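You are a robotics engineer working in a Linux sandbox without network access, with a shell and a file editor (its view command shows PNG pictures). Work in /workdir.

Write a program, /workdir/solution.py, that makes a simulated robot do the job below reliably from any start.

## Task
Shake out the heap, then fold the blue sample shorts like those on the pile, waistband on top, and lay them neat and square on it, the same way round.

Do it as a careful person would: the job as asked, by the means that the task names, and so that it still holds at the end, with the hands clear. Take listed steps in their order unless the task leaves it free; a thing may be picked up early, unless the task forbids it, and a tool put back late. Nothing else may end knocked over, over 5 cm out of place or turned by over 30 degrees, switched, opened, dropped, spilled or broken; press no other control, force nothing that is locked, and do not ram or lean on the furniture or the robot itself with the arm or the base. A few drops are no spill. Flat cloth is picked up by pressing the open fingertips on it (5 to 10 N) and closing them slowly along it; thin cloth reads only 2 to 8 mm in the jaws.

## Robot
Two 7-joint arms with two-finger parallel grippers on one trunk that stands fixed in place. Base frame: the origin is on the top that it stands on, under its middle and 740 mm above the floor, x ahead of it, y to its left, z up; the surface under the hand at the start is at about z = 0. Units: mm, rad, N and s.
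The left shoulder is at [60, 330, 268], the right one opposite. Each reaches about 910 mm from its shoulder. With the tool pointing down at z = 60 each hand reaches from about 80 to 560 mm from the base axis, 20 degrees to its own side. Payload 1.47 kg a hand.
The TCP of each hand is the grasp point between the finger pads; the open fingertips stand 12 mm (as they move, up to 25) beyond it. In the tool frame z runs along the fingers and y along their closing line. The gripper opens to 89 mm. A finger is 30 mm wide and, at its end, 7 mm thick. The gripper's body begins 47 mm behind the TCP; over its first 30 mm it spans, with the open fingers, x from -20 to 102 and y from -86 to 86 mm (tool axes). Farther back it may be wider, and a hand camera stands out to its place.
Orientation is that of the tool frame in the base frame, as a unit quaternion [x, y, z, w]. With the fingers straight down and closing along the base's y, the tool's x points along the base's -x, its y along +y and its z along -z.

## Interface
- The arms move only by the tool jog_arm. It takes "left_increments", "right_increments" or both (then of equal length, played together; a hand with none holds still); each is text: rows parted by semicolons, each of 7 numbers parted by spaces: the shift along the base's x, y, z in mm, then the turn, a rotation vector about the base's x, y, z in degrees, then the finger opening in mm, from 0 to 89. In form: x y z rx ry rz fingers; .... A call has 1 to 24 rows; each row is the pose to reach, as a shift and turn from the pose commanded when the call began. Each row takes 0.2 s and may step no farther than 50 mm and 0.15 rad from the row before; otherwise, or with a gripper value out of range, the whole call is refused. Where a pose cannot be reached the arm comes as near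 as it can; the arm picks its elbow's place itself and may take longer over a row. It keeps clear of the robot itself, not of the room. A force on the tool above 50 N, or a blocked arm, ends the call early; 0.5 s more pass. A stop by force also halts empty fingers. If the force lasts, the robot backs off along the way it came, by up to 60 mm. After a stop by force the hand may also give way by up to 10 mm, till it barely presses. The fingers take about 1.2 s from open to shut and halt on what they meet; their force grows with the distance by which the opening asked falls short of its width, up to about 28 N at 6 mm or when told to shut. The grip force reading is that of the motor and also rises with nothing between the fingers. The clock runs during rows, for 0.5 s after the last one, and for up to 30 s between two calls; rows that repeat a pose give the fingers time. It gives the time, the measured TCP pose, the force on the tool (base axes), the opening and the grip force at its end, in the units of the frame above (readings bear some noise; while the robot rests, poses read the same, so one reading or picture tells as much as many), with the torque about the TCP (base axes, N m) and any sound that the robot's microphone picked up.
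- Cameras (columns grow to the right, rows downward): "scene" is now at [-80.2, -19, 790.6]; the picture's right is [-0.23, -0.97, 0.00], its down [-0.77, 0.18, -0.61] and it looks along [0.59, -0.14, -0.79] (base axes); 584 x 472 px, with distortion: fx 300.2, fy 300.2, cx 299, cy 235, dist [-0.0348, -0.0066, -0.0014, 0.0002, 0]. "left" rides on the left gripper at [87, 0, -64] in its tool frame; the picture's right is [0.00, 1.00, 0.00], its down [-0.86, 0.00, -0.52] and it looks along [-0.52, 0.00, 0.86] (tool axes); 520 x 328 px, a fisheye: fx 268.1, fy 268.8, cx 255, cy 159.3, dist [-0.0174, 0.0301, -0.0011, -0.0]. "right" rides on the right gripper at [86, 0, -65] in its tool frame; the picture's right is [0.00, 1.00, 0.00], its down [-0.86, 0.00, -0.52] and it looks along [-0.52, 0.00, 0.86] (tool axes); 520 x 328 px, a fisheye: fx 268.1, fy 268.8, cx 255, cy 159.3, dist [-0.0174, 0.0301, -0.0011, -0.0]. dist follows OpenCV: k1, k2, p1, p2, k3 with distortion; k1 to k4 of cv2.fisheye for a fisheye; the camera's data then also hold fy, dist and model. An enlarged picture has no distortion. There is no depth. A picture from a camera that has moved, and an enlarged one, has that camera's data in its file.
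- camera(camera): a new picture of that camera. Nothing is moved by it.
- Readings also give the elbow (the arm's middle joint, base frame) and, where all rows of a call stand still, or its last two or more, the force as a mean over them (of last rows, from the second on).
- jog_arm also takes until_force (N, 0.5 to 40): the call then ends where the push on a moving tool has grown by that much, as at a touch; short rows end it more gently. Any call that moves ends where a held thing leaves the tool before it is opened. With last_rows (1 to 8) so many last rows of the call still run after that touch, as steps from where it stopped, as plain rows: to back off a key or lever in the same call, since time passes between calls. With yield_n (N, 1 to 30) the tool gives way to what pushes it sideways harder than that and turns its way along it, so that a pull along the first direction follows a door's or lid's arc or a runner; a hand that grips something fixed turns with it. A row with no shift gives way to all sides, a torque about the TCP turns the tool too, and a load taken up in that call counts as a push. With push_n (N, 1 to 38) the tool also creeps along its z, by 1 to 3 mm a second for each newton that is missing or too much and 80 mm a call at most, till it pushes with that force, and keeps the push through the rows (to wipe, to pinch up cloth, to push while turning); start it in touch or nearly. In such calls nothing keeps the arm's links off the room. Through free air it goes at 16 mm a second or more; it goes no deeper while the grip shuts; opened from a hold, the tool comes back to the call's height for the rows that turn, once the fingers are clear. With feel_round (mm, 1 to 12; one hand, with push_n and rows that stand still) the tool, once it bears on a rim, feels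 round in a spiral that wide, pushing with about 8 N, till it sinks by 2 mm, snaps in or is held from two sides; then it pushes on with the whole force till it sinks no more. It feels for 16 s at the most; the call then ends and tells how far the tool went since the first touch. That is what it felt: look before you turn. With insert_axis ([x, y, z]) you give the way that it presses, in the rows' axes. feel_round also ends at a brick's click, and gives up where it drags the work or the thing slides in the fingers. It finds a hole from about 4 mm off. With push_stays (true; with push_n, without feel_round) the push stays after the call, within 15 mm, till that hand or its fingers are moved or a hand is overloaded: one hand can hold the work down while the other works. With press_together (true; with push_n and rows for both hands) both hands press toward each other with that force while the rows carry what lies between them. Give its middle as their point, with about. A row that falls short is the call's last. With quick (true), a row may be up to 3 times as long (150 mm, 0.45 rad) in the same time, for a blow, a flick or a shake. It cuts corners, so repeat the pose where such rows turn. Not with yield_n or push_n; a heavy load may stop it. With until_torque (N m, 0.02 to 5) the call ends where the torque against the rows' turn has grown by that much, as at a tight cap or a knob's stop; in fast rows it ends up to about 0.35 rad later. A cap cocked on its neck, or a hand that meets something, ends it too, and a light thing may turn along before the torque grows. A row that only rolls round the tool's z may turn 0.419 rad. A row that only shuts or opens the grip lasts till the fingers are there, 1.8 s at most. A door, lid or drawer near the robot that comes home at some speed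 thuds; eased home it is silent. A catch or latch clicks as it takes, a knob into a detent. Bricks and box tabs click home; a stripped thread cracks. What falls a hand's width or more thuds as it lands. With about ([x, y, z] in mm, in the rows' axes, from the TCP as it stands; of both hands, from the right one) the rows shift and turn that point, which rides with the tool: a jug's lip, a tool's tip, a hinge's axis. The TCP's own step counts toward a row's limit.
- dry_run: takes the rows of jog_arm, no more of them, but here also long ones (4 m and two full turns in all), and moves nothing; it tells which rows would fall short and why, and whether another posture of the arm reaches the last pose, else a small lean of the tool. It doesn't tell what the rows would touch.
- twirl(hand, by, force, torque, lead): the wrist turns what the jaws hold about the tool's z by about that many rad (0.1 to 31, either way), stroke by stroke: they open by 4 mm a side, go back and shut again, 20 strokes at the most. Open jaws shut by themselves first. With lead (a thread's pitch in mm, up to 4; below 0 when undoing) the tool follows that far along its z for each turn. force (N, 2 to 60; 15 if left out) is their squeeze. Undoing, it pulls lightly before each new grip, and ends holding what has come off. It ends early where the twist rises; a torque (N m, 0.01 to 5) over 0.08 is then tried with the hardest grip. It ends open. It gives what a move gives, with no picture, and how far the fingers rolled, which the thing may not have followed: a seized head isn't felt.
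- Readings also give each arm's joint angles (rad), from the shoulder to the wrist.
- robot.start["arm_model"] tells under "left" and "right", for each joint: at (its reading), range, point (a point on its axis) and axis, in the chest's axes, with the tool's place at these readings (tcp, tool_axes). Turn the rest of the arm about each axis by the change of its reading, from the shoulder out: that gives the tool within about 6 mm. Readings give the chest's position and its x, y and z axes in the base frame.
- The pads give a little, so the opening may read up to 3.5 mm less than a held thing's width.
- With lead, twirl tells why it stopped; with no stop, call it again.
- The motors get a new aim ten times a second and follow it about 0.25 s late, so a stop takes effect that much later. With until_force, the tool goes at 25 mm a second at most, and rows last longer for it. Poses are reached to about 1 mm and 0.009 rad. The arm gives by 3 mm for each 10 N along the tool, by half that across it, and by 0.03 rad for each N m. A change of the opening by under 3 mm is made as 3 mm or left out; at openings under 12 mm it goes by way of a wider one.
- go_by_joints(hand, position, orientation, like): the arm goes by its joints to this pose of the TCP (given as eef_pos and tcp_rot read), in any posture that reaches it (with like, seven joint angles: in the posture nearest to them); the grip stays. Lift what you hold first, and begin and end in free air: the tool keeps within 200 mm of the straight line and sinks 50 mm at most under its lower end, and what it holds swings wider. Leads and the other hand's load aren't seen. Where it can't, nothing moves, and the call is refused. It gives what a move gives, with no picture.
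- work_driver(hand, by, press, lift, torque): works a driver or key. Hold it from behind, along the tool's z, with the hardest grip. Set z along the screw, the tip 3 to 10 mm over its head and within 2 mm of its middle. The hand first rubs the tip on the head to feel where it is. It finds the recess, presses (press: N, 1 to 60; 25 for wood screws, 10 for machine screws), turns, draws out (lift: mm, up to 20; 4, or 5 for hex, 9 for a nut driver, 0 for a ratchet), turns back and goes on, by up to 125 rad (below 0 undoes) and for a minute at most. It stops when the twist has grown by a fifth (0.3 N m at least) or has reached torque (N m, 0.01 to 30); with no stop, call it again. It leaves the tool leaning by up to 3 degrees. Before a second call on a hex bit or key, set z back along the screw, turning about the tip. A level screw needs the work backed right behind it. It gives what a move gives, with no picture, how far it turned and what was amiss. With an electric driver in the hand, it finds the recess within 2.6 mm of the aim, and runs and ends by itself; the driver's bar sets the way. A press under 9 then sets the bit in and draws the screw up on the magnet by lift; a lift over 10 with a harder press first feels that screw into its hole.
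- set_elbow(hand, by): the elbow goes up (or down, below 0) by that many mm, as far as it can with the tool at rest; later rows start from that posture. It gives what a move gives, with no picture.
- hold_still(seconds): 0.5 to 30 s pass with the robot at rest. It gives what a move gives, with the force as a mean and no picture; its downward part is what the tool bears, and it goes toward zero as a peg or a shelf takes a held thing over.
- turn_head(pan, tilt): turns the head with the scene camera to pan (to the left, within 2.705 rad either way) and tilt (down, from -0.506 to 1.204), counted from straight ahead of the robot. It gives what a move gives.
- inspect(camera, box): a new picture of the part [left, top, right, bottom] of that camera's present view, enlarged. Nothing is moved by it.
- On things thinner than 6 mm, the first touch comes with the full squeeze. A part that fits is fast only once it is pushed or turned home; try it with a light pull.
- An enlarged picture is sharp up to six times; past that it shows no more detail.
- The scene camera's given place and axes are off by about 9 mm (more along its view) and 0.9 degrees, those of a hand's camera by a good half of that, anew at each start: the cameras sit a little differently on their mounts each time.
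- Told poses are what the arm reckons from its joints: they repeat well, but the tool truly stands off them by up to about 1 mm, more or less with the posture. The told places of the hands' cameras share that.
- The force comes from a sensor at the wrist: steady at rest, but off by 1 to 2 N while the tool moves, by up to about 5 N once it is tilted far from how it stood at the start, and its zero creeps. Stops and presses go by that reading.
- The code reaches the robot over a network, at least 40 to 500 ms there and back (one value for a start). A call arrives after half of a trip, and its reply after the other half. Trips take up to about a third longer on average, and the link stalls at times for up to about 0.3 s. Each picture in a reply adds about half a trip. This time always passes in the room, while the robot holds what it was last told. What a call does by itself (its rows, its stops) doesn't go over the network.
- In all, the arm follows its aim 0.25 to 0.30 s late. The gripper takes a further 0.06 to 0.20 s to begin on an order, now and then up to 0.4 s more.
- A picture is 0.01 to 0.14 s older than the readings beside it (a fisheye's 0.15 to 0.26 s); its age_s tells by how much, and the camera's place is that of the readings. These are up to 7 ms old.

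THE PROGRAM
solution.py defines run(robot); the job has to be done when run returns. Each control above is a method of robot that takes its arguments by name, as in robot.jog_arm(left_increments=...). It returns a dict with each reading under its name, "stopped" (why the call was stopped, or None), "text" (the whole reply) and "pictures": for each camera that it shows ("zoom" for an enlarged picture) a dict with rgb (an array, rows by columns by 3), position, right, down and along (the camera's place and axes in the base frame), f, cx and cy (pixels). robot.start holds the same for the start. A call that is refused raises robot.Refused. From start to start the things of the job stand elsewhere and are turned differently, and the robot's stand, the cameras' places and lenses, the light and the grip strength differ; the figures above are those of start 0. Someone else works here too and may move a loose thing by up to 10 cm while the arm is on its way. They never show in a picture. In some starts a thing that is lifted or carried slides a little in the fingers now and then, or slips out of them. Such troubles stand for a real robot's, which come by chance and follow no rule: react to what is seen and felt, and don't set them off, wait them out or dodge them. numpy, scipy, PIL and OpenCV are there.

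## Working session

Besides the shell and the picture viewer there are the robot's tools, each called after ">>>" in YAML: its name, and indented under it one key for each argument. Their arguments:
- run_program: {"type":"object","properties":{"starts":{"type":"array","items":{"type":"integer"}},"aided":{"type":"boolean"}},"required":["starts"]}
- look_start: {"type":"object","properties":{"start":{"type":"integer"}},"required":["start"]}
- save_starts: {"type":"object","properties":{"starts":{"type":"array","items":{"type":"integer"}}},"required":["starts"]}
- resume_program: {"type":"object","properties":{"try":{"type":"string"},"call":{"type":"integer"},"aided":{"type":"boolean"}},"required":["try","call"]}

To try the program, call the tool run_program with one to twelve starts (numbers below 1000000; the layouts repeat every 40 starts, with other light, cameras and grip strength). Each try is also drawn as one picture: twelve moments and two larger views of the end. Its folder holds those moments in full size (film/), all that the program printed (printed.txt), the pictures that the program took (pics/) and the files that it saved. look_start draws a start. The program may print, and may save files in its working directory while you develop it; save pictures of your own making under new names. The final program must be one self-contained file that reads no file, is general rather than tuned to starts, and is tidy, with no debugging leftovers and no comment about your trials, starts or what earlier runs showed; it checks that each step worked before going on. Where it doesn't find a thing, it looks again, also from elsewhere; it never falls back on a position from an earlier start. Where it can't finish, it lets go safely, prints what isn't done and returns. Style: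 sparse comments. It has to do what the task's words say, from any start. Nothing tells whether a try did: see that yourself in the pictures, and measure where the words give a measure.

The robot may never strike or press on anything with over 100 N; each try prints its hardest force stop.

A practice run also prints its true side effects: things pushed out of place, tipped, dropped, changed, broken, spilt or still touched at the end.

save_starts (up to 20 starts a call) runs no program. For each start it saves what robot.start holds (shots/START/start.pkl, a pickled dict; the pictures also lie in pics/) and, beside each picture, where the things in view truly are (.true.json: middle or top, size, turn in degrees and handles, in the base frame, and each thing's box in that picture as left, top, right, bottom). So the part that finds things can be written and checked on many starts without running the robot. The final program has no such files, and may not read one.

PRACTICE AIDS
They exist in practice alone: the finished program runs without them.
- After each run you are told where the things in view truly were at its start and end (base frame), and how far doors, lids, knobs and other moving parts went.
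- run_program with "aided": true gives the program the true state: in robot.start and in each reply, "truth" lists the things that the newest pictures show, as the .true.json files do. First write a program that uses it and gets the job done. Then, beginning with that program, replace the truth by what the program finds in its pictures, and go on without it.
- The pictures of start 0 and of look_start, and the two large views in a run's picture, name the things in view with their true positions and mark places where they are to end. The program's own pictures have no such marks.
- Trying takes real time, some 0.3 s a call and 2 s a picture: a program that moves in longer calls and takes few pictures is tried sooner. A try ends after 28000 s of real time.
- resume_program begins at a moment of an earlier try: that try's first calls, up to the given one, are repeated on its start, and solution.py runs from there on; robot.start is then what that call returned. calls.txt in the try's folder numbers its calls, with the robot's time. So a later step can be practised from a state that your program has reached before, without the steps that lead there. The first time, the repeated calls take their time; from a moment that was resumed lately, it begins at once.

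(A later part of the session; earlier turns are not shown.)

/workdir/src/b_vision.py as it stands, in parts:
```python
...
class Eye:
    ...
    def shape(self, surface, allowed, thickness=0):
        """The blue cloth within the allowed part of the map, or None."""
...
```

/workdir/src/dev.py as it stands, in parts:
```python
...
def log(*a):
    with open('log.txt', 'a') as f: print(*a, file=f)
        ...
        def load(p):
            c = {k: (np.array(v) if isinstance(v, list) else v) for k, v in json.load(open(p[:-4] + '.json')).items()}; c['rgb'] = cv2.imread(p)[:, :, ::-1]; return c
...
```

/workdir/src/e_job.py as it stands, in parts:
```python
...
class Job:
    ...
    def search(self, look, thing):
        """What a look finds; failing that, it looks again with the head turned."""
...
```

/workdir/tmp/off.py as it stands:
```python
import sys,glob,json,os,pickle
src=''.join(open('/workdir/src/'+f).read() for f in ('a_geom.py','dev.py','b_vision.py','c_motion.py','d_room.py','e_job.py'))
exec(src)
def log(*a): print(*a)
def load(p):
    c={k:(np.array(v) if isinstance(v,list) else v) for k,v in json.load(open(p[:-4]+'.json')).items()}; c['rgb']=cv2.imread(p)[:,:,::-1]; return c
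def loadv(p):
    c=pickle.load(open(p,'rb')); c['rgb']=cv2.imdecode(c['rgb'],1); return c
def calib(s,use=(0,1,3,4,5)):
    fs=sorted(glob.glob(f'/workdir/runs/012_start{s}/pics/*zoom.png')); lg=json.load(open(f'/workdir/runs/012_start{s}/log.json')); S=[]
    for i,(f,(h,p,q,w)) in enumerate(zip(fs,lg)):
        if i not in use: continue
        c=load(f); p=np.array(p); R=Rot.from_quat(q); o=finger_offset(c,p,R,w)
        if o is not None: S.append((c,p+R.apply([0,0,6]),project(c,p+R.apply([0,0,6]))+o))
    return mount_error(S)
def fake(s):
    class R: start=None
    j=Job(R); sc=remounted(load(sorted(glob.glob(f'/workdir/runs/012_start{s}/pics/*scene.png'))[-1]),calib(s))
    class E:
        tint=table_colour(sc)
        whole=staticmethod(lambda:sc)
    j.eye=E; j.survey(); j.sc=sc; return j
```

View /workdir/tmp/a.jpg

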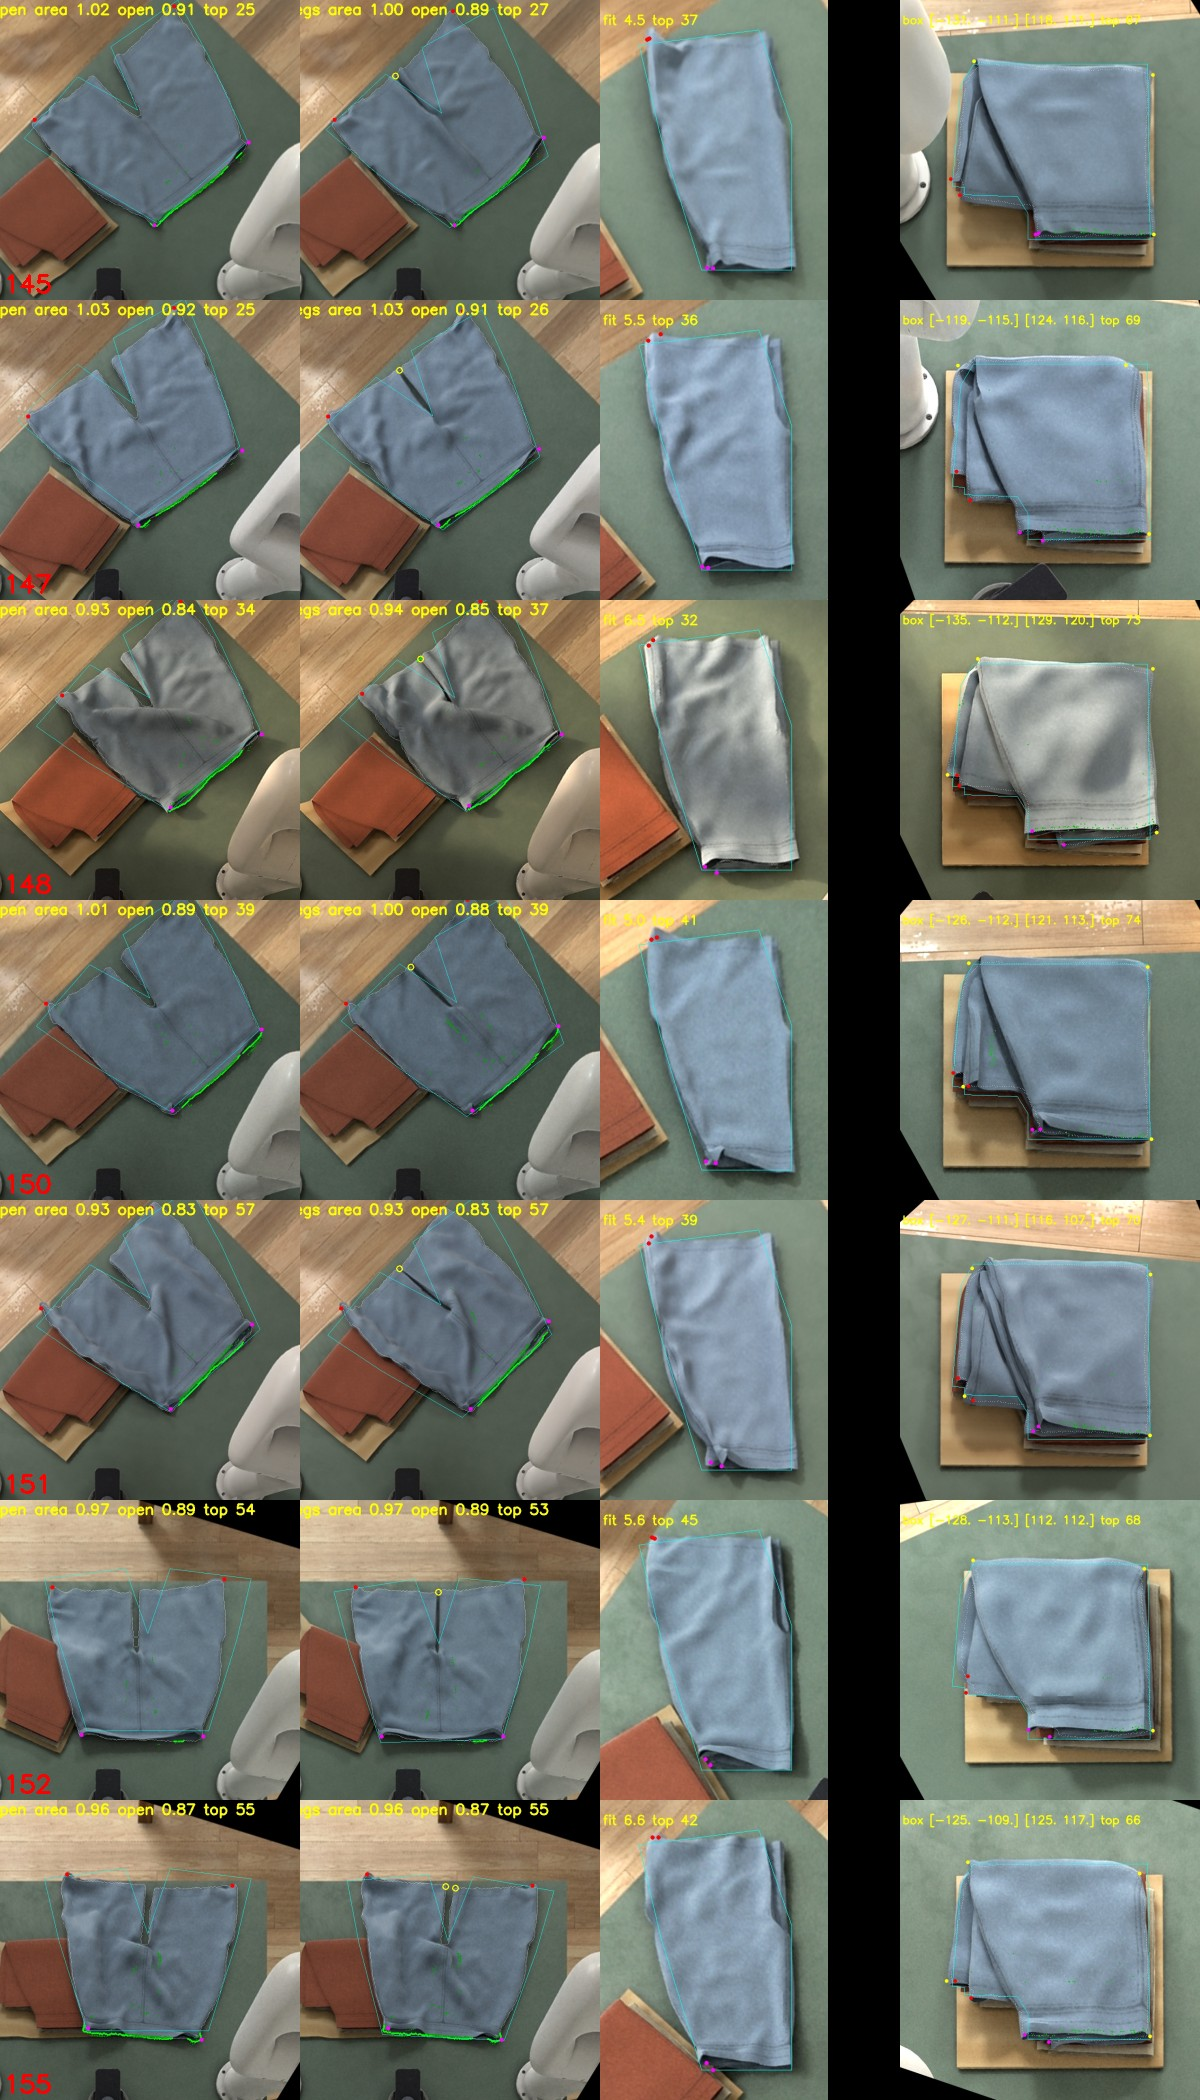

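```bash
cd /workdir && ls runs/041_start146/pics | tail -12; ls runs/041_start146/*end*; python3 - <<'E'
import cv2,glob,numpy as np
fs=sorted(glob.glob('/workdir/runs/041_start146/pics/*scene.png'))
a=cv2.resize(cv2.imread(fs[-1]),None,fx=1.7,fy=1.7)
b=cv2.imread(glob.glob('/workdir/runs/041_start146/*end.jpg')[0])
h=max(a.shape[0],b.shape[0])
cv2.imwrite('/workdir/tmp/a.jpg',np.hstack([np.pad(i,((0,h-i.shape[0]),(0,0),(0,0))) for i in (a,b)]))
E
grep -E "^table" runs/041_start146/log.txt | head -2; tail -22 runs/041_start146/log.txt | cut -c1-200
```

```text
265_scene.json
265_scene.png
266_zoom.json
266_zoom.png
267_zoom.json
267_zoom.png
268_zoom.json
268_zoom.png
269_zoom.json
269_zoom.png
272_scene.json
272_scene.png
runs/041_start146/v26_end.jpg
runs/041_start146/v26_end.pkl
table [ 560. -388.    0.] 90.0 760.0 pile [294. 310.   0.] 102.39882702720686 2.5573788154466977
end box [-132. -111.] [101. 123.]
end true corners [[-129, -102, 50], [92, -114, 53], [93, 52, 49], [-133, 111, 54]] own [[109, 34, 42], [83, 50, 41], [-4, 112, 26], [21, 99, 51]] neck [-123.  108.] top 70.0 open 0.31
packet [  2.  -4. -29.   8.] misfit 5.6 astray 7 turn -4.0
RETRY the folded shorts are not square with the pile
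l t423.4 [450. 420. 381.] err [-0. -0. -0.] face 13 [0. 0.] F [-0.  0.  1.] w 49.9 g 0.0 q -0.2 -0.3 -0.0 1.9 -0.0 1.5 0.0 el-236 2165s
r t423.4 [ 640. -441.  377.] err [ 0. -0. -0.] face -11 [ 3. -1.] F [1. 0. 0.] w 49.5 g 0.0 q 0.1 0.4 -0.4 1.1 0.2 1.6 -0.1 el-429 2165s
l t424.9 [450. 420. 380.] err [-0.  0. -0.] face 13 [-0. -0.] F [0. 0. 1.] w 88.9 g 0.4 q -0.2 -0.2 -0.0 1.9 -0.0 1.5 0.0 el-239 2166s
r t424.9 [ 640. -440.  380.] err [0. 0. 0.] face -11 [ 3. -0.] F [ 0. -0.  0.] w 88.9 g 0.0 q 0.1 0.5 -0.4 1.0 0.2 1.6 -0.1 el-433 2166s
STEP open_out after call 237 t 424.9
Traceback (most recent call last):
  File "solution.py", line 1633, in run
    job.work()
    ~~~~~~~~^^
  File "solution.py", line 1612, in work
    if self.arms.last['clock'] > _LIMIT[0] and step == self.open_out: raise Stuck('time')  # DEV
                                                                      ^^^^^^^^^^^^^^^^^^^
<run_path>.Stuck: time

l t427.4 [450. 420. 380.] err [-0.  0.  0.] face 13 [-0. -0.] F [-0.  0.  1.] w 49.9 g 0.1 q -0.2 -0.2 -0.0 1.9 -0.0 1.5 0.0 el-239 2169s
r t427.4 [ 640. -440.  380.] err [ 0.  0. -0.] face -11 [ 3. -0.] F [ 0. -0.  0.] w 49.5 g 0.0 q 0.1 0.5 -0.4 1.0 0.2 1.6 -0.1 el-433 2169s
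l t428.9 [450. 420. 380.] err [0. 1. 1.] face 13 [-0.  0.] F [-0.  0.  1.] w 88.9 g 0.1 q -0.2 -0.2 -0.0 1.9 -0.0 1.5 0.0 el-239 2169s
r t428.9 [ 640. -440.  380.] err [-1.  0.  0.] face -11 [ 3. -1.] F [ 1.  0. -0.] w 88.9 g 0.1 q 0.1 0.4 -0.4 1.1 0.2 1.6 -0.1 el-427 2169s
```

View /workdir/tmp/a.jpg

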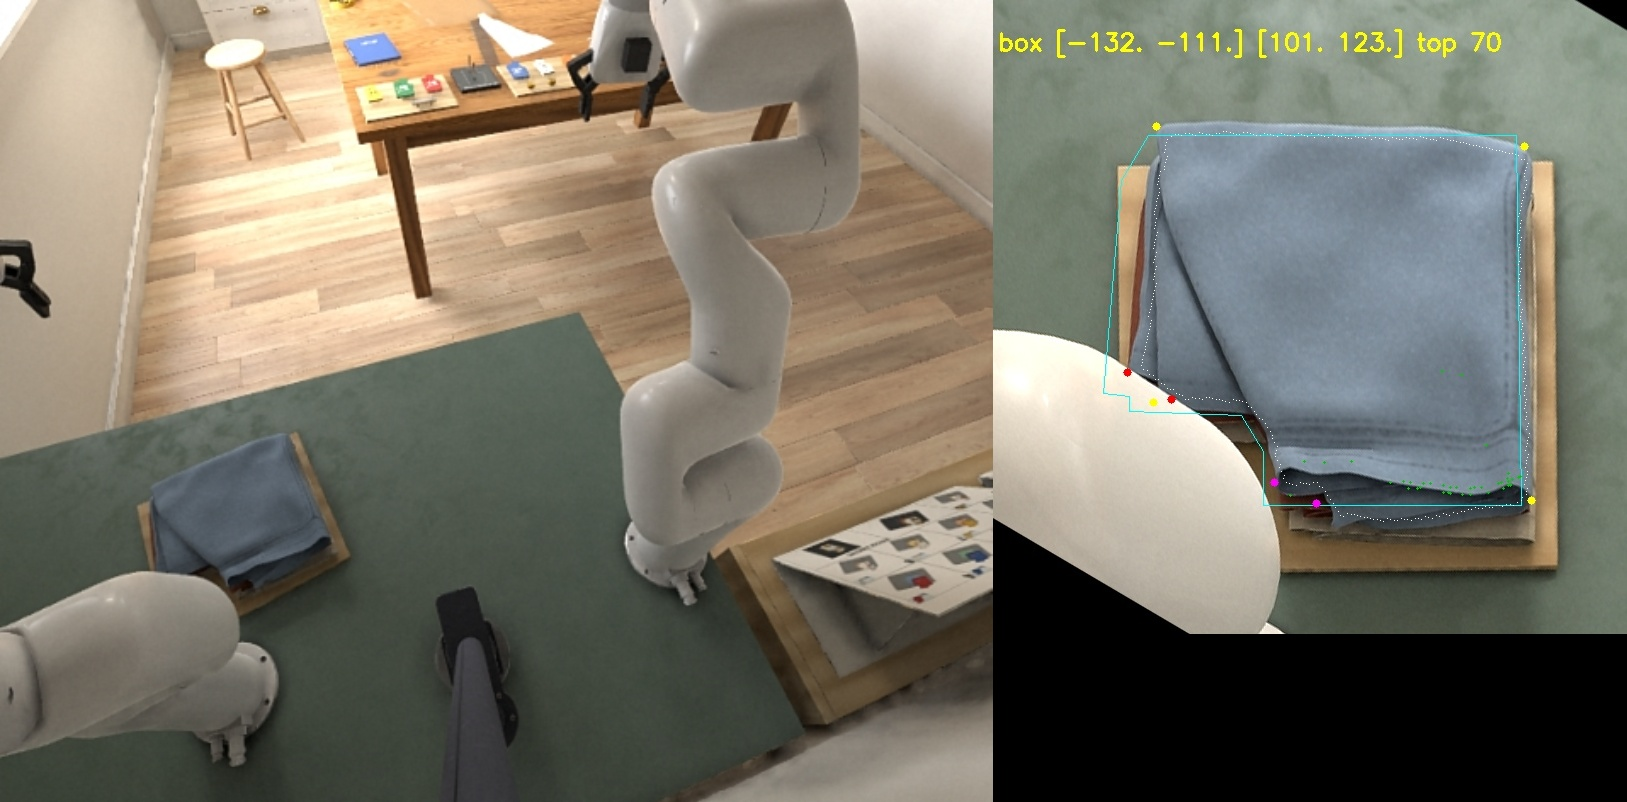

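```bash
cd /workdir && python3 - <<'E'
import pickle,glob,json,numpy as np
d=pickle.load(open('runs/041_start146/v26_end.pkl','rb'))
print(d['truth'])
for f in glob.glob('shots/0/pics/*scene*.true.json')[:1]:
    for t in json.load(open(f)) if isinstance(json.load(open(f)),list) else json.load(open(f)).values(): print(t)
E
cat tmp/st.py
```

```text
{'name': 'blue sample shorts', 'centre': [310.0, 287.0, 48.0], 'corners': [[422.0, 206.0, 50.0], [386.0, 424.0, 53.0], [224.0, 390.0, 49.0], [215.0, 156.0, 54.0]], 'top_z': 70.0, 'own_corners': [[238.0, 409.0, 42.0], [228.0, 380.0, 41.0], [186.0, 282.0, 26.0], [193.0, 309.0, 51.0]], 'lies_open': 0.31, 'neck': [215.0, 166.0, 70.0]}
0.0
[{'name': 'blue sample shorts', 'centre': [486.0, -188.0, 32.0], 'corners': [[540.0, -95.0, 9.0], [365.0, -119.0, 14.0], [476.0, -296.0, 73.0], [583.0, -251.0, 6.0]], 'top_z': 105.0, 'own_corners': [[429.0, -188.0, 1.0], [538.0, -258.0, 2.0], [548.0, -199.0, 2.0], [459.0, -96.0, 1.0]], 'lies_open': 0.23, 'neck': [565.0, -115.0, 4.0], 'box': [275, 206, 342, 272]}, {'name': 'folded shorts', 'centre': [239.0, 113.0, 30.0], 'size': [259.0, 230.0, 16.0], 'yaw': 153.0, 'tilt': 0, 'foot_top_z': [22.0, 38.0], 'box': [162, 277, 275, 381]}, {'name': 'folded shorts', 'centre': [242.0, 105.0, 14.0], 'size': [259.0, 230.0, 16.0], 'yaw': 151.0, 'tilt': 0, 'foot_top_z': [6.0, 22.0], 'box': [208, 277, 279, 381]}, {'name': 'sample board', 'centre': [241.0, 107.0, 3.0], 'size': [280.0, 260.0, 6.0], 'yaw': 152.0, 'tilt': 0, 'foot_top_z': [0.0, 6.0], 'box': [152, 274, 285, 398]}, {'name': 'graded nest leaflet', 'centre': [541.0, -827.0, 120.0], 'size': [380.0, 178.0, 239.0], 'yaw': 135.0, 'tilt': 0, 'foot_top_z': [0.0, 239.0], 'box': [445, 162, 514, 186]}]
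exec(open('/workdir/tmp/off.py').read())
dec=lambda c:{**c,'rgb':cv2.imdecode(c['rgb'],1)}
def get(f):
    d=pickle.load(open(f,'rb')); mask=np.unpackbits(d['mask'])[:560*650].reshape(560,650)>0
    S=d['surface']; ij=np.indices((560,650))/4
    surface=np.dstack([map_coordinates(S[...,k],ij,order=1,mode='nearest') for k in range(3)])
    sh=Shape(mask,surface,[dec(t) for t in d['tiles']]); sh.cam=dec(d['cam']); sh.truth=d['truth']
    return sh
if __name__=='__main__':
    for f in sorted(glob.glob('/workdir/runs/'+sys.argv[1])):
        sh=get(f); e=sh.waistband(); tr=sh.truth
        W=np.array([to_map(sh,p) for p in tr['own_corners'][2:]])
        onout=np.linalg.norm(sh.edge[:,None]-W,axis=-1).min(0)
        print(f[14:],'%.2f'%sh.share,'W gap %d'%gap(*W),'off outline',onout,'|', e and ('len %d'%gap(*sh.edge[e]), np.linalg.norm(sh.edge[e][:,None]-W,axis=-1).min(1)))
```

```bash
cd /workdir && python3 - <<'E'
import glob,re,ast,numpy as np
np.set_printoptions(precision=1,suppress=True,linewidth=200)
rows=[]
for f in sorted(glob.glob('runs/0[34]*/log.txt')):
    if int(f[5:8])<36: continue
    L=open(f).read().split('\n'); hw=None
    for i,l in enumerate(L):
        if l.startswith('half width'): hw=l
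        if l.startswith('packet '):
            box=[float(v) for v in re.findall(r'-?\d+',L[i-2])]
            m=re.match(r'end true corners (.*) own (.*) neck (.*) top (.*) open',L[i-1])
            if not m: continue
            c=np.array(ast.literal_eval(m[1])+ast.literal_eval(m[2]))
            print(f[5:17],hw[11:],'| vis',box,'true',c[:,0].min(),c[:,1].min(),c[:,0].max(),c[:,1].max(),'H',c[4:6,:2].tolist(),l[l.index('turn'):])
            rows.append([box[0]-c[:,0].min(),box[1]-c[:,1].min(),box[2]-c[:,0].max(),box[3]-c[:,1].max()])
print(np.mean(rows,0),np.std(rows,0))
E
```

```text
Traceback (most recent call last):
  File "<stdin>", line 14, in <module>
TypeError: 'NoneType' object is not subscriptable
```

```bash
cd /workdir && cat > tmp/pk.py <<'E'
import glob,re,ast,sys,numpy as np
np.set_printoptions(precision=1,suppress=True,linewidth=200)
rows=[]
for f in sorted(glob.glob('/workdir/runs/0[345]*/log.txt')):
    n=f.split('/')[-2]
    if int(n[:3])<int(sys.argv[1]): continue
    hw=''
    for l in open(f).read().split('\n'):
        if l.startswith('half width'): hw=l
        if l.startswith('end box'): box=[int(v) for v in re.findall(r'-?\d+',l)]
        if l.startswith('end true'): m=re.match(r'end true corners (.*) own (.*) neck (.*) top (.*) open',l)
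        if l.startswith('packet ') and 'turn' in l:
            c=np.array(ast.literal_eval(m[1])+ast.literal_eval(m[2]))
            print(n,hw[11:],'| vis',box,'true',c[:,0].min(),c[:,1].min(),c[:,0].max(),c[:,1].max(),'H',c[4:6,:2].tolist(),l[l.index('turn'):])
            rows.append([box[0]-c[:,0].min(),box[1]-c[:,1].min(),box[2]-c[:,0].max(),box[3]-c[:,1].max()])
print(np.median(rows,0),np.std(rows,0))
E
python3 tmp/pk.py 34
```

```text
034_start44  | vis [-122, -113, 114, 116] true -127 -111 115 118 H [[115, 21], [95, 46]] turn -1.6
034_start50  | vis [-122, -117, 126, 120] true -116 -112 128 124 H [[112, 23], [128, 33]] turn -5.2
034_start72  | vis [-126, -122, 90, 112] true -118 -110 104 110 H [[87, 2], [45, 17]] turn 1.1
036_start120  | vis [-112, -121, 130, 121] true -114 -113 130 120 H [[130, 16], [110, 45]] turn -2.1
036_start123  | vis [-131, -118, 107, 129] true -131 -113 112 125 H [[102, 6], [112, 34]] turn -5.7
036_start124  | vis [-130, -112, 108, 118] true -127 -100 110 123 H [[110, 40], [100, 50]] turn -1.8
036_start125  | vis [-137, -114, 122, 128] true -147 -106 124 126 H [[124, 27], [105, 11]] turn -1.8
036_start126  | vis [-128, -113, 119, 125] true -120 -120 123 118 H [[119, 26], [113, 48]] turn -3.3
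036_start128  | vis [-118, -113, 140, 119] true -117 -103 132 122 H [[124, 45], [119, 14]] turn -1.5
036_start129  | vis [-145, -114, 122, 116] true -147 -112 119 116 H [[110, 21], [108, 36]] turn 0.2
036_start130  | vis [-124, -111, 116, 119] true -126 -96 111 115 H [[91, 45], [111, 47]] turn -2.6
037_start132 210 widest 233 slant 8.0 | vis [-121, -123, 122, 114] true -124 -113 123 113 H [[113, 60], [123, 13]] turn -1.0
037_start135 216 widest 230 slant 8.8 | vis [-128, -120, 121, 111] true -132 -122 127 106 H [[100, 0], [119, 32]] turn -4.1
037_start136 214 widest 232 slant 8.2 | vis [-112, -128, 143, 114] true -117 -117 140 117 H [[120, 51], [140, 18]] turn -4.4
037_start137 218 widest 236 slant 7.0 | vis [-130, -113, 121, 109] true -132 -114 111 107 H [[111, 32], [99, 65]] turn -0.0
037_start138 212 widest 226 slant 9.7 | vis [-128, -123, 119, 105] true -132 -120 119 103 H [[112, 52], [110, 8]] turn -3.3
037_start139 219 widest 233 slant 8.0 | vis [-129, -121, 127, 115] true -127 -112 121 118 H [[106, 54], [121, 27]] turn -5.5
037_start140 214 widest 238 slant 6.6 | vis [-130, -116, 121, 106] true -132 -114 124 107 H [[101, 65], [122, 44]] turn -2.3
037_start141 206 widest 223 slant 10.0 | vis [-130, -122, 137, 107] true -133 -124 139 111 H [[112, 63], [139, 30]] turn -4.7
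037_start142 223 widest 245 slant 4.6 | vis [-126, -118, 114, 109] true -128 -116 118 108 H [[118, 35], [108, 49]] turn -0.9
037_start143 212 widest 235 slant 7.3 | vis [-127, -113, 123, 107] true -126 -118 119 104 H [[119, 38], [101, 63]] turn -0.2
041_start144 205 widest 218 slant 8.0 | vis [-134, -115, 104, 106] true -131 -113 106 109 H [[106, 25], [95, 63]] turn -0.8
041_start144 210 widest 235 slant 6.9 | vis [-126, -115, 120, 112] true -128 -108 125 110 H [[115, 8], [114, 44]] turn -1.7
041_start145 209 widest 224 slant 8.0 | vis [-131, -111, 118, 111] true -132 -112 125 107 H [[125, 37], [114, 58]] turn 1.0
041_start146 212 widest 225 slant 8.0 | vis [-132, -111, 101, 123] true -133 -114 109 112 H [[109, 34], [83, 50]] turn -4.0
041_start147 219 widest 241 slant 5.2 | vis [-119, -115, 124, 116] true -126 -107 118 115 H [[118, 27], [101, 64]] turn 0.7
041_start148 217 widest 227 slant 8.0 | vis [-135, -112, 129, 120] true -135 -115 129 121 H [[117, 32], [115, 45]] turn -1.8
041_start150 209 widest 230 slant 8.0 | vis [-126, -112, 121, 113] true -129 -110 122 113 H [[122, 30], [103, 46]] turn -1.3
041_start151 208 widest 221 slant 8.0 | vis [-127, -111, 116, 107] true -128 -103 117 109 H [[117, 36], [97, 64]] turn -0.5
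041_start152 223 widest 242 slant 4.7 | vis [-128, -113, 112, 112] true -131 -114 107 110 H [[104, 33], [107, 54]] turn 0.2
041_start153 209 widest 221 slant 8.0 | vis [-120, -114, 114, 115] true -123 -116 116 115 H [[106, 63], [116, 11]] turn -1.1
041_start155 231 widest 246 slant 3.7 | vis [-125, -109, 125, 117] true -127 -111 131 117 H [[120, 40], [100, 61]] turn -0.5
[ 2.  -2.  -1.5  1. ] [3.8 5.6 5.  3.4]
```

```bash
cd /workdir && cat tmp/x7.py; grep -n -B22 "STEP halve after call 97" runs/041_start146/log.txt | cut -c1-190; sed -n 85,100p runs/041_start146/calls.txt | cut -c1-150; grep -n -B22 "STEP halve after call 253" runs/041_start149/log.txt | cut -c1-190;
```

```text
def run(robot):
    robot = Counted(robot)
    job = restore(robot, '037_start132'); arms = job.arms; arms.opening['left'] = 50
    top = np.array([450., -50., 750.])
    p = arms.position('left')
    photo(job, 'z', [p - 60, p + 60]); hand_photo(job, 'left', 'h')
    arms.carry({'left': [((450, 130, 680), 90, 95 * way(-90), 50)]})
    hand_photo(job, 'left', 'h')
    arms.carry({'left': [((450, 300, 640), 90, 95 * way(-90), 50)]}, until_force=12)
    hand_photo(job, 'left', 'h')
    snap_hang(job)
119-r t143.4 [ 370. -206.  520.] err [-0.  0. -0.] face -90 [-0.  0.] F [ 0.  1. -1.] w 4.4 g 28.2 q 0.1 -0.3 0.2 1.5 0.1 2.0 1.9 el-225 659s
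120-l t144.9 [370. 110. 521.] err [ -1. -59.  -1.] face -90 [ 0. -0.] F [-0. -2. -1.] w 3.5 g 28.2 q 0.8 0.0 -0.1 1.2 0.0 2.0 -0.8 el-300 668s
121-r t144.9 [ 370. -270.  520.] err [ 0. 60.  0.] face -90 [-0.  0.] F [-0.  2. -0.] w 4.0 g 28.0 q 0.1 -0.3 0.2 1.5 0.1 2.0 1.9 el-225 668s
122-    ["stopped in row 2 (left hand): the force on the tool changed by as much as was asked; the commanded pose now lies on the row's line, as far along as the tool got"]
123-l t146.0 [369.  47. 520.] err [ 1.  1. -0.] face -90 [ 0. -0.] F [ 0. -0. -1.] w 3.5 g 27.6 q 0.8 0.0 -0.1 1.1 0.0 2.0 -0.8 el-302 674s
124-r t146.0 [ 370. -206.  520.] err [-0. -1. -0.] face -90 [-0.  0.] F [ 0.  0. -1.] w 4.0 g 27.8 q 0.1 -0.3 0.2 1.5 0.1 2.0 1.9 el-226 674s
125-l t149.2 [370.  48. 520.] err [ 0. -0. -0.] face -90 [ 3. -2.] F [ 0. -0. -1.] w 4.0 g 27.8 q 0.8 -0.0 -0.0 1.2 -0.0 1.9 -0.8 el-291 704s
126-r t149.2 [ 370. -207.  520.] err [0. 0. 0.] face -90 [0. 0.] F [ 0.  0. -1.] w 4.0 g 28.5 q 0.0 -0.3 0.2 1.5 0.1 2.0 1.9 el-224 704s
127-   truth open 0.17 top 529.0 corners [[370, 92, 133], [399, -276, 138], [372, -225, 505], [384, 63, 510]] neck [396.0, -78.0, 481.0]
128-HANG WW 254 386 381 14 9
129-arrange 13 [{' [190. -50.   0.] 0.0
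130-lay (430, 127.35008833919197, 420) [190. -50.   0.] 0.0
131-l t156.1 [620.  77. 420.] err [-0. -0.  0.] face -90 [12. -6.] F [ 0. -0. -0.] w 4.0 g 27.9 q 0.6 0.4 -0.2 1.1 0.1 1.5 -1.2 el-395 756s
132-r t156.1 [ 620. -177.  420.] err [-0.  0.  0.] face -90 [7. 2.] F [ 1.  0. -1.] w 4.0 g 27.8 q 0.1 0.3 0.3 1.1 -0.1 1.6 1.9 el-406 756s
133-l t161.9 [260.  77. 113.] err [ 0. -0.  0.] face -90 [-0.  0.] F [ 0. -0. -0.] w 3.5 g 28.4 q 0.9 -0.3 0.0 2.7 0.0 0.7 -0.7 el-231 788s
134-r t161.9 [ 260. -177.  105.] err [-0. -0. -0.] face -90 [-4. -4.] F [ 0.  1. -0.] w 4.0 g 27.7 q 0.3 -0.5 0.4 2.9 0.3 0.9 2.0 el-148 788s
135-l t163.2 [225.  77.  97.] err [ 0. -0. -0.] face -90 [0. 0.] F [ 0. -1. -1.] w 3.5 g 27.4 q 0.9 -0.3 0.1 2.8 0.1 0.7 -0.6 el-224 795s
136-r t163.2 [ 225. -177.   80.] err [0. 0. 0.] face -90 [-10.  -9.] F [0. 2. 0.] w 4.0 g 27.9 q 0.3 -0.4 0.5 2.9 0.3 0.9 2.1 el-173 795s
137-l t165.7 [180.  77.  97.] err [-1.  1.  0.] face -90 [0. 0.] F [-0.  0.  0.] w 49.5 g 0.0 q 1.0 -0.4 0.2 2.9 0.1 0.7 -0.5 el-206 805s
138-r t165.7 [ 180. -177.   80.] err [ 0. -0.  0.] face -90 [-10.  -9.] F [0. 0. 0.] w 49.9 g 0.0 q 0.4 -0.6 0.5 3.0 0.4 1.0 2.1 el-131 805s
139-l t168.1 [450. 420. 380.] err [ 0. -0.  0.] face 13 [-0. -0.] F [0. 0. 0.] w 88.4 g 0.1 q 0.2 -0.3 -0.4 1.9 -0.1 1.5 0.1 el-234 807s
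140-r t168.1 [ 640. -440.  380.] err [-0.  0. -0.] face -11 [ 3. -1.] F [1. 0. 0.] w 88.9 g 0.0 q 0.1 0.4 -0.4 1.1 0.2 1.6 -0.1 el-427 807s
141:STEP halve after call 97 t 168.1
85 139.1 s jog_arm
86 141.1 s jog_arm
87 143.4 s jog_arm
88 144.9 s jog_arm
89 146.0 s jog_arm
90 149.2 s jog_arm
91 149.6 s inspect
92 156.1 s jog_arm
93 161.9 s jog_arm
94 163.2 s jog_arm
95 165.7 s jog_arm
96 168.1 s jog_arm
97 168.5 s camera
98 169.1 s inspect
99 169.7 s inspect
100 170.2 s inspect
378-r t359.6 [ 482. -188.  520.] err [-1.  0.  1.] face -80 [1. 0.] F [-0.  1. -1.] w 5.5 g 20.8 q -0.0 0.1 0.4 1.0 -0.0 2.0 1.8 el-208 2132s
379-l t361.0 [427. 122. 520.] err [  9. -58.   0.] face -80 [ 5. -4.] F [ 0. -2. -1.] w 5.3 g 18.1 q 0.2 0.1 0.4 1.1 -0.0 1.8 -0.8 el-622 2137s
380-r t361.0 [ 492. -252.  521.] err [-9. 58. -2.] face -80 [1. 1.] F [-1.  3. -1.] w 5.5 g 20.5 q -0.0 0.1 0.4 1.1 -0.0 2.0 1.7 el-207 2137s
381-    ["stopped in row 2 (left hand): the force on the tool changed by as much as was asked; the commanded pose now lies on the row's line, as far along as the tool got"]
382-l t361.9 [437.  61. 520.] err [1. 2. 0.] face -80 [ 5. -4.] F [-0. -1. -1.] w 5.3 g 18.1 q 0.2 0.1 0.4 1.1 -0.0 1.9 -0.8 el-624 2139s
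383-r t361.9 [ 482. -191.  520.] err [ 0. -1.  0.] face -80 [1. 1.] F [-0.  1. -1.] w 5.5 g 20.4 q -0.0 0.1 0.4 1.1 -0.0 2.0 1.7 el-207 2139s
384-l t364.7 [438.  63. 521.] err [-0. -0. -0.] face -80 [ 9. -6.] F [-0. -0. -1.] w 5.3 g 18.2 q 0.2 -0.0 0.4 1.3 0.0 1.7 -0.8 el-611 2150s
385-r t364.7 [ 482. -192.  520.] err [ 1.  0. -0.] face -80 [6. 1.] F [-0.  1. -1.] w 5.5 g 20.9 q -0.0 -0.0 0.4 1.2 -0.0 1.8 1.7 el-183 2150s
386-   truth open 0.16 top 524.0 corners [[455, -274, 146], [376, 125, 146], [440, 83, 499], [490, -209, 496]] neck [484.0, -61.0, 503.0]
387-HANG WW 258 374 374 21 24
388-arrange 47 [{' [ 340. -260.    0.] 48.0
389-lay (470, 129.39484147368472, 420) [ 340. -260.    0.] 48.0
390-l t370.8 [558. 176. 420.] err [ 1. -0.  0.] face -42 [ 0. -0.] F [ 2. -2. -1.] w 5.3 g 17.9 q 0.1 0.2 0.3 1.2 -0.1 1.7 -0.4 el-670 2172s
391-r t370.8 [751.   3. 420.] err [-1.  2. -0.] face -42 [38. 18.] F [-2.  2. -0.] w 5.3 g 19.5 q 0.2 0.6 0.4 1.1 -0.3 0.8 1.3 el-318 2172s
392-l t376.3 [327. -81. 188.] err [-1. -0.  1.] face -42 [-0.  0.] F [ 2. -2. -1.] w 5.3 g 18.5 q 0.4 0.1 0.6 2.0 -0.1 1.0 0.3 el-605 2189s
393-r t376.3 [ 520. -254.  151.] err [ 0. -1.  0.] face -42 [0. 0.] F [-2.  3.  0.] w 5.3 g 19.4 q -0.2 0.1 0.4 2.2 -0.0 0.9 0.9 el-195 2189s
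394-l t377.9 [ 267. -147.  118.] err [ 0. -0. -0.] face -42 [0. 0.] F [ 2. -2. -1.] w 5.3 g 18.5 q 0.6 0.4 0.6 2.0 -0.3 0.9 0.6 el-600 2195s
395-r t377.9 [ 460. -321.   80.] err [-0. -1.  1.] face -42 [ 0. -0.] F [-2.  2. -1.] w 5.3 g 19.9 q -0.3 0.0 0.3 2.5 -0.0 0.6 0.8 el-180 2195s
396-l t380.3 [ 237. -181.  118.] err [-1.  0. -1.] face -42 [-0. -0.] F [-0. -0.  0.] w 50.4 g 0.1 q 0.7 0.4 0.6 1.9 -0.3 0.9 0.7 el-589 2200s
397-r t380.3 [ 429. -355.   81.] err [ 1.  1. -0.] face -42 [-0. -0.] F [-0.  1. -0.] w 49.9 g 0.2 q -0.3 -0.1 0.2 2.6 0.0 0.6 0.7 el-164 2200s
398-l t382.6 [450. 420. 380.] err [ 0. -0.  0.] face 13 [0. 0.] F [-0.  0. -0.] w 88.8 g 0.1 q -0.0 -0.3 -0.2 1.9 -0.0 1.5 0.0 el-593 2202s
399-r t382.6 [ 640. -440.  380.] err [ 1. -0.  0.] face -11 [ 3. -1.] F [-0.  0.  0.] w 88.8 g 0.1 q -0.4 0.4 0.3 1.0 -0.1 1.6 0.1 el-221 2202s
400:STEP halve after call 253 t 382.6
```

```bash
cd /workdir && ls runs/041_start146/*.jpg runs/041_start149/*.jpg | grep -E "open|lie|hang" | tr '\n' ' '; grep -n -E "take waist|^band|^hems|^lay " runs/03[67]*/log.txt runs/041*/log.txt | sed 's/runs.//; s/.log.txt//' | awk -F: '{ if ($1!=p) printf "\n%s ", $1; p=$1; printf "%s; ", $3}' | sed -E 's/lay \([^;]*; //g' | cut -c1-400
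```

```text
runs/041_start146/v01_lie.jpg runs/041_start146/v02_hang.jpg runs/041_start146/v05_hang.jpg runs/041_start146/v06_hang.jpg runs/041_start146/v09_hang.jpg runs/041_start146/v10_lie.jpg runs/041_start146/v11_hang.jpg runs/041_start146/v12_open.jpg runs/041_start146/v14_lie.jpg runs/041_start146/v15_hang.jpg runs/041_start146/v18_hang.jpg runs/041_start146/v19_lie.jpg runs/041_start146/v20_hang.jpg runs/041_start146/v21_open.jpg runs/041_start149/v01_lie.jpg runs/041_start149/v02_hang.jpg runs/041_start149/v05_hang.jpg runs/041_start149/v06_hang.jpg runs/041_start149/v09_hang.jpg runs/041_start149/v10_lie.jpg runs/041_start149/v11_hang.jpg runs/041_start149/v12_open.jpg runs/041_start149/v13_lie.jpg runs/041_start149/v14_hang.jpg runs/041_start149/v15_open.jpg runs/041_start149/v16_lie.jpg runs/041_start149/v17_hang.jpg runs/041_start149/v20_hang.jpg runs/041_start149/v21_lie.jpg runs/041_start149/v22_hang.jpg runs/041_start149/v23_open.jpg runs/041_start149/v25_lie.jpg runs/041_start149/v26_hang.jpg runs/041_start149/v29_hang.jpg runs/041_start149/v30_lie.jpg runs/041_start149/v31_hang.jpg runs/041_start149/v32_open.jpg runs/041_start149/v34_lie.jpg runs/041_start149/v35_hang.jpg runs/041_start149/v38_hang.jpg 
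036_start120 take waist 0.66 247 side -1; band 285; hems [377. 382.] [ 18. -42.]; hems [378. 378.] [14. 14.]; 
036_start121 take waist 0.83 265 side -1; band 293; hems [384. 384.] [  3. -43.]; hems [388. 388.] [-0. -0.]; 
036_start122 
036_start123 take waist 0.69 242 side -1; band 277; hems [370. 370.] [  4. -36.]; hems [367. 367.] [1. 1.]; 
036_start124 take waist 0.49 255 side -1; band 290; hems [373. 375.] [ 18. -22.]; hems [371. 371.] [15. 15.]; 
036_start125 take waist 0.74 250 side -1; band 292; hems [380. 381.] [ 28. -33.]; hems [379. 379.] [25. 25.]; 
036_start126 take waist 0.58 233 side -1; band 288; hems [375. 371.] [ 26. -26.]; hems [378. 372.] [29.  3.]; hems [372. 372.] [7. 7.]; 
036_start127 take waist 0.66 226 side -1; band 276; hems [366. 371.] [ 33. -13.]; hems [372. 372.] [-10. -10.]; 
036_start128 take waist 0.71 251 side -1; band 301; hems [384. 384.] [ 25. -44.]; hems [379. 379.] [22. 22.]; 
036_start129 take waist 0.76 251 side -1; band 276; hems [367. 367.] [ 32. -26.]; hems [360. 360.] [-23. -23.]; 
036_start130 take waist 0.65 237 side -1; band 284; hems [366. 372.] [ 22. -25.]; hems [372. 372.] [19. 19.]; 
036_start131 take waist 0.76 258 side -1; band 300; hems [381. 379.] [ 25. -34.]; hems [376. 376.] [21. 21.]; 
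037_start132 take waist 0.68 264 side -1; band 311; hems [393. 394.] [ 28. -25.]; hems [390. 390.] [3. 3.]; 
037_start133 take waist 0.70 255 side -1; band 327; hems [330. 336.] [ 23. -27.]; hems [329. 329.] [16. 16.]; take waist 0.50 255 side -1; band 354; 
037_start135 take waist 0.57 252 side -1; band 298; hems [370. 382.] [ 14. -24.]; hems [377. 377.] [9. 9.]; 
037_start136 take waist 0.67 254 side -1; band 307; take waist 0.60 253 side -1; band 306; hems [385. 393.] [ 26. -47.]; hems [386. 386.] [20. 20.]; 
037_start137 take waist 0.63 240 side -1; band 292; hems [373. 372.] [ 26. -28.]; hems [369. 369.] [9. 9.]; 
037_start138 take waist 0.74 257 side -1; band 286; hems [391. 392.] [ 25. -27.]; hems [387. 387.] [8. 8.]; 
037_start139 take waist 0.75 260 side -1; band 313; hems [388. 375.] [ 13. -27.]; hems [383. 383.] [-4. -4.]; 
037_start140 take waist 0.61 261 side -1; band 302; hems [391. 389.] [ 34. -34.]; hems [386. 386.] [16. 16.]; 
037_start141 take waist 0.70 262 side -1; band 304; hems [385. 376.] [ 13. -23.]; hems [380. 380.] [-5. -5.]; 
037_start142 take waist 0.52 244 side -1; band 278; hems [374. 372.] [  4. -28.]; hems [373. 373.] [-9. -9.]; 
037_start143 take waist 0.67 250 side -1; band 300; hems [374. 371.] [ 27. -29.]; hems [369. 369.] [18. 18.]; 
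041_start144 take waist 0.74 259 side -1; band 297; hems [384. 383.] [ 24. -28.]; hems [378. 378.] [30. 30.]; take waist 0.62 256 side -1; band 301; hems [380. 375.] [ 23. -28.]; hems [376. 376.] [31. 31.]; 
041_start145 take waist 0.69 240 side -1; band 296; hems [388. 385.] [ 20. -42.]; hems [381. 381.] [38. 38.]; 
041_start146 take waist 0.68 252 side -1; band 334; hems [340. 326.] [ 20. -36.]; take waist 0.65 253 side -1; band 288; hems [379. 385.] [ 28. -38.]; hems [374. 374.] [11. 11.]; 
041_start147 take waist 0.68 262 side -1; band 306; hems [381. 377.] [ 14. -27.]; hems [378. 378.] [-2. -2.]; 
041_start148 take waist 0.71 251 side -1; band 290; hems [368. 371.] [44.  1.]; hems [365. 365.] [8. 8.]; 
041_start149 take waist 0.56 185 side -1; band 242; take waist 0.83 206 side 1; band 262; take waist 0.65 209 side -1; band 294; hems [336. 333.] [ 19. -11.]; take waist 0.68 251 side -1; band 353; hems [334. 329.] [ 20. -31.]; 
041_start150 take waist 0.81 249 side -1; band 296; hems [384. 378.] [ 13. -22.]; hems [376. 376.] [38. 38.]; 
041_start151 take waist 0.71 251 side -1; band 293; hems [375. 372.] [  9. -31.]; hems [373. 373.] [14. 14.]; 
041_start152 take waist 0.60 244 side -1; band 300; hems [369. 368.] [19. -7.]; hems [366. 366.] [-3. -3.]; 
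041_start153 take waist 0.56 206 side -1; band 259; hems [390. 384.] [18. -6.]; take waist 0.68 261 side -1; band 304; hems [388. 383.] [ 20. -30.]; hems [387. 387.] [2. 2.]; 
041_start154 take waist 0.68 267 side -1; band 306; hems [392. 392.] [ 32. -41.]; hems [385. 385.] [15. 15.]; 
041_start155 take waist 0.60 244 side -1; band 287; hems [372. 369.] [ 11. -13.]; 
```

```bash
cd /workdir && cat > tmp/fl.py <<'E'
import glob,re,sys
for f in sorted(glob.glob('/workdir/runs/0[345]*/log.txt')):
    n=f.split('/')[-2]
    if int(n[:3])<int(sys.argv[1]): continue
    L=open(f).read().split('\n')
    for i,l in enumerate(L):
        if l.startswith('HANG WW'): hang=l
        if l.startswith('band'):
            j=max(k for k in range(i) if L[k].startswith('STEP halve'))
            js=[x for x in L[:j] if re.match(r'[lr] t',x)]
            held=[x for x in js if float(re.search(r' w (\S+)',x)[1])<15][-2:]
            info=[(re.search(r'\[.*?(\d+)\.\] err',x)[1],re.search(r' w (\S+)',x)[1],re.search(r'face \S+ (\[.*?\])',x)[1]) for x in held]
            hem=next((x for x in L[i:i+6] if x.startswith('hems')),'')
            lay=[x for x in L[:j] if x.startswith('lay ')][-1]
            print(n,l,hem[:17],hang[5:],info,lay[lay.index(')')+1:])
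E
python3 tmp/fl.py 36
```

```text
036_start120 band 285 hems [377. 382.]  WW 258 396 389 11 11 [('98', '8.3', '[-0.  0.]'), ('80', '4.4', '[0. 0.]')]  [ 325. -245.    0.] 42.0
036_start121 band 293 hems [384. 384.]  WW 276 384 382 12 14 [('118', '4.0', '[0. 0.]'), ('80', '7.2', '[-11.  -4.]')]  [ 265. -110.    0.] 42.0
036_start123 band 277 hems [370. 370.]  WW 251 400 402 17 18 [('118', '2.9', '[ 0. -0.]'), ('80', '8.4', '[-14.  -9.]')]  [190. -95.   0.] 6.0
036_start124 band 290 hems [373. 375.]  WW 256 383 384 14 16 [('96', '7.1', '[ 0. -0.]'), ('80', '3.7', '[-10.  -9.]')]  [190. -50.   0.] 0.0
036_start125 band 292 hems [380. 381.]  WW 266 385 405 12 10 [('118', '6.9', '[0. 0.]'), ('80', '3.6', '[ 0. -0.]')]  [ 340. -140.    0.] 42.0
036_start126 band 288 hems [375. 371.]  WW 240 385 385 17 -1 [('80', '3.9', '[-0. -2.]'), ('80', '7.6', '[-16.  -9.]')]  [190. -95.   0.] 0.0
036_start127 band 276 hems [366. 371.]  WW 234 414 382 7 25 [('82', '3.1', '[ 1. -3.]'), ('80', '3.9', '[-14.  -7.]')]  [190. -95.   0.] 6.0
036_start128 band 301 hems [384. 384.]  WW 263 385 382 3 15 [('80', '2.8', '[-0.  0.]'), ('80', '7.3', '[ 0. -0.]')]  [ 310. -230.    0.] 42.0
036_start129 band 276 hems [367. 367.]  WW 253 391 397 19 15 [('118', '4.7', '[ 0. -0.]'), ('80', '8.4', '[-3. -1.]')]  [295. -95.   0.] 42.0
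036_start130 band 284 hems [366. 372.]  WW 243 399 385 17 18 [('94', '2.5', '[ 0. -1.]'), ('80', '3.6', '[-11.  -8.]')]  [190. -65.   0.] 0.0
036_start131 band 300 hems [381. 379.]  WW 257 387 381 17 11 [('80', '4.0', '[0. 0.]'), ('80', '4.0', '[ 0. -0.]')]  [ 325. -245.    0.] 42.0
037_start132 band 311 hems [393. 394.]  WW 270 389 378 15 18 [('95', '6.5', '[0. 0.]'), ('80', '3.6', '[-0.  0.]')]  [ 325. -245.    0.] 42.0
037_start133 band 327 hems [330. 336.]  WW 255 370 370 21 6 [('80', '4.0', '[ 0. -0.]'), ('80', '5.2', '[-15. -11.]')]  [190. -80.   0.] 0.0
037_start133 band 354  WW 255 370 370 21 6 [('85', '4.5', '[ 0. -0.]'), ('80', '4.8', '[-17. -10.]')]  [190. -80.   0.] 0.0
037_start135 band 298 hems [370. 382.]  WW 254 396 386 18 6 [('118', '2.9', '[0. 0.]'), ('80', '4.0', '[-16. -11.]')]  [190. -95.   0.] 0.0
037_start136 band 307  WW 254 396 386 18 6 [('80', '3.6', '[0. 0.]'), ('80', '4.0', '[ 0. -0.]')]  [ 325. -245.    0.] 42.0
037_start136 band 306 hems [385. 393.]  WW 266 385 394 12 17 [('80', '8.1', '[ 0. -0.]'), ('80', '4.0', '[-0. -0.]')]  [ 325. -245.    0.] 42.0
037_start137 band 292 hems [373. 372.]  WW 238 393 383 17 15 [('80', '4.1', '[ 1. -1.]'), ('80', '3.5', '[-1.  2.]')]  [ 325. -230.    0.] 42.0
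037_start138 band 286 hems [391. 392.]  WW 269 412 387 12 21 [('80', '7.6', '[-0. -0.]'), ('80', '7.2', '[ 0. -0.]')]  [ 340. -260.    0.] 42.0
037_start139 band 313 hems [388. 375.]  WW 268 398 387 19 16 [('118', '8.1', '[ 0. -0.]'), ('80', '7.0', '[-0.  0.]')]  [ 340. -260.    0.] 42.0
037_start140 band 302 hems [391. 389.]  WW 275 388 391 21 10 [('80', '4.9', '[-0.  0.]'), ('80', '9.1', '[-0.  0.]')]  [ 340. -260.    0.] 42.0
037_start141 band 304 hems [385. 376.]  WW 268 391 387 21 13 [('99', '4.0', '[0. 0.]'), ('80', '3.6', '[-0.  0.]')]  [ 340. -260.    0.] 42.0
037_start142 band 278 hems [374. 372.]  WW 251 389 395 17 7 [('118', '4.3', '[-0. -0.]'), ('80', '7.4', '[-17. -11.]')]  [190. -95.   0.] 0.0
037_start143 band 300 hems [374. 371.]  WW 253 369 388 16 10 [('80', '4.8', '[-1. -0.]'), ('80', '4.4', '[-0. -0.]')]  [ 325. -245.    0.] 42.0
041_start144 band 297 hems [384. 383.]  WW 259 395 388 20 11 [('80', '4.0', '[-0. -0.]'), ('80', '10.0', '[-0. -0.]')]  [ 340. -260.    0.] 42.0
041_start144 band 301 hems [380. 375.]  WW 259 384 380 25 7 [('80', '4.4', '[ 0. -0.]'), ('80', '4.8', '[-0. -0.]')]  [ 340. -260.    0.] 42.0
041_start145 band 296 hems [388. 385.]  WW 244 401 379 16 10 [('80', '2.4', '[ 0. -1.]'), ('80', '9.2', '[-1.  1.]')]  [ 310. -230.    0.] 42.0
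041_start146 band 334 hems [340. 326.]  WW 254 386 381 14 9 [('97', '3.5', '[0. 0.]'), ('80', '4.0', '[-10.  -9.]')]  [190. -50.   0.] 0.0
041_start146 band 288 hems [379. 385.]  WW 255 392 375 17 9 [('98', '4.0', '[-0.  0.]'), ('80', '5.3', '[-10.  -9.]')]  [190. -50.   0.] 0.0
041_start147 band 306 hems [381. 377.]  WW 268 397 387 15 13 [('118', '8.0', '[ 0. -0.]'), ('80', '4.5', '[-0.  0.]')]  [ 310. -200.    0.] 36.0
041_start148 band 290 hems [368. 371.]  WW 254 409 388 15 25 [('115', '7.2', '[-0.  0.]'), ('80', '3.9', '[-0.  0.]')]  [ 340. -260.    0.] 42.0
041_start149 band 242  WW 189 416 375 15 40 [('118', '4.3', '[ 7. -7.]'), ('80', '3.6', '[-7.  8.]')]  [ 325. -215.    0.] 42.0
041_start149 band 262  WW 211 388 387 15 2 [('71', '8.4', '[ 4. -5.]'), ('33', '6.7', '[-4.  5.]')]  [ 325. -215.    0.] 42.0
041_start149 band 294 hems [336. 333.]  WW 222 394 373 19 39 [('118', '7.7', '[ 3. -4.]'), ('80', '5.3', '[-3.  3.]')]  [ 325. -230.    0.] 42.0
041_start149 band 353 hems [334. 329.]  WW 258 374 374 21 24 [('118', '5.3', '[0. 0.]'), ('80', '5.3', '[ 0. -0.]')]  [ 340. -260.    0.] 48.0
041_start150 band 296 hems [384. 378.]  WW 252 399 391 20 15 [('80', '4.5', '[-0.  0.]'), ('80', '3.8', '[-0.  0.]')]  [ 340. -260.    0.] 42.0
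041_start151 band 293 hems [375. 372.]  WW 251 389 407 23 12 [('80', '4.1', '[ 0. -0.]'), ('80', '7.3', '[-0. -0.]')]  [ 340. -260.    0.] 42.0
041_start152 band 300 hems [369. 368.]  WW 249 379 393 4 15 [('118', '5.3', '[-0. -0.]'), ('80', '4.5', '[-16. -11.]')]  [190. -95.   0.] 0.0
041_start153 band 259 hems [390. 384.]  WW 209 409 380 12 46 [('80', '4.0', '[ 4. -5.]'), ('80', '3.6', '[-5.  5.]')]  [ 325. -245.    0.] 42.0
041_start153 band 304 hems [388. 383.]  WW 271 386 371 19 8 [('92', '5.2', '[-0. -0.]'), ('80', '6.8', '[-0. -0.]')]  [ 325. -245.    0.] 42.0
041_start154 band 306 hems [392. 392.]  WW 273 395 383 18 10 [('103', '4.5', '[ 0. -0.]'), ('80', '7.7', '[ 0. -0.]')]  [ 325. -230.    0.] 42.0
041_start155 band 287 hems [372. 369.]  WW 254 395 392 4 10 [('118', '7.3', '[ 0. -0.]'), ('80', '3.9', '[-16. -11.]')]  [190. -95.   0.] 0.0
```

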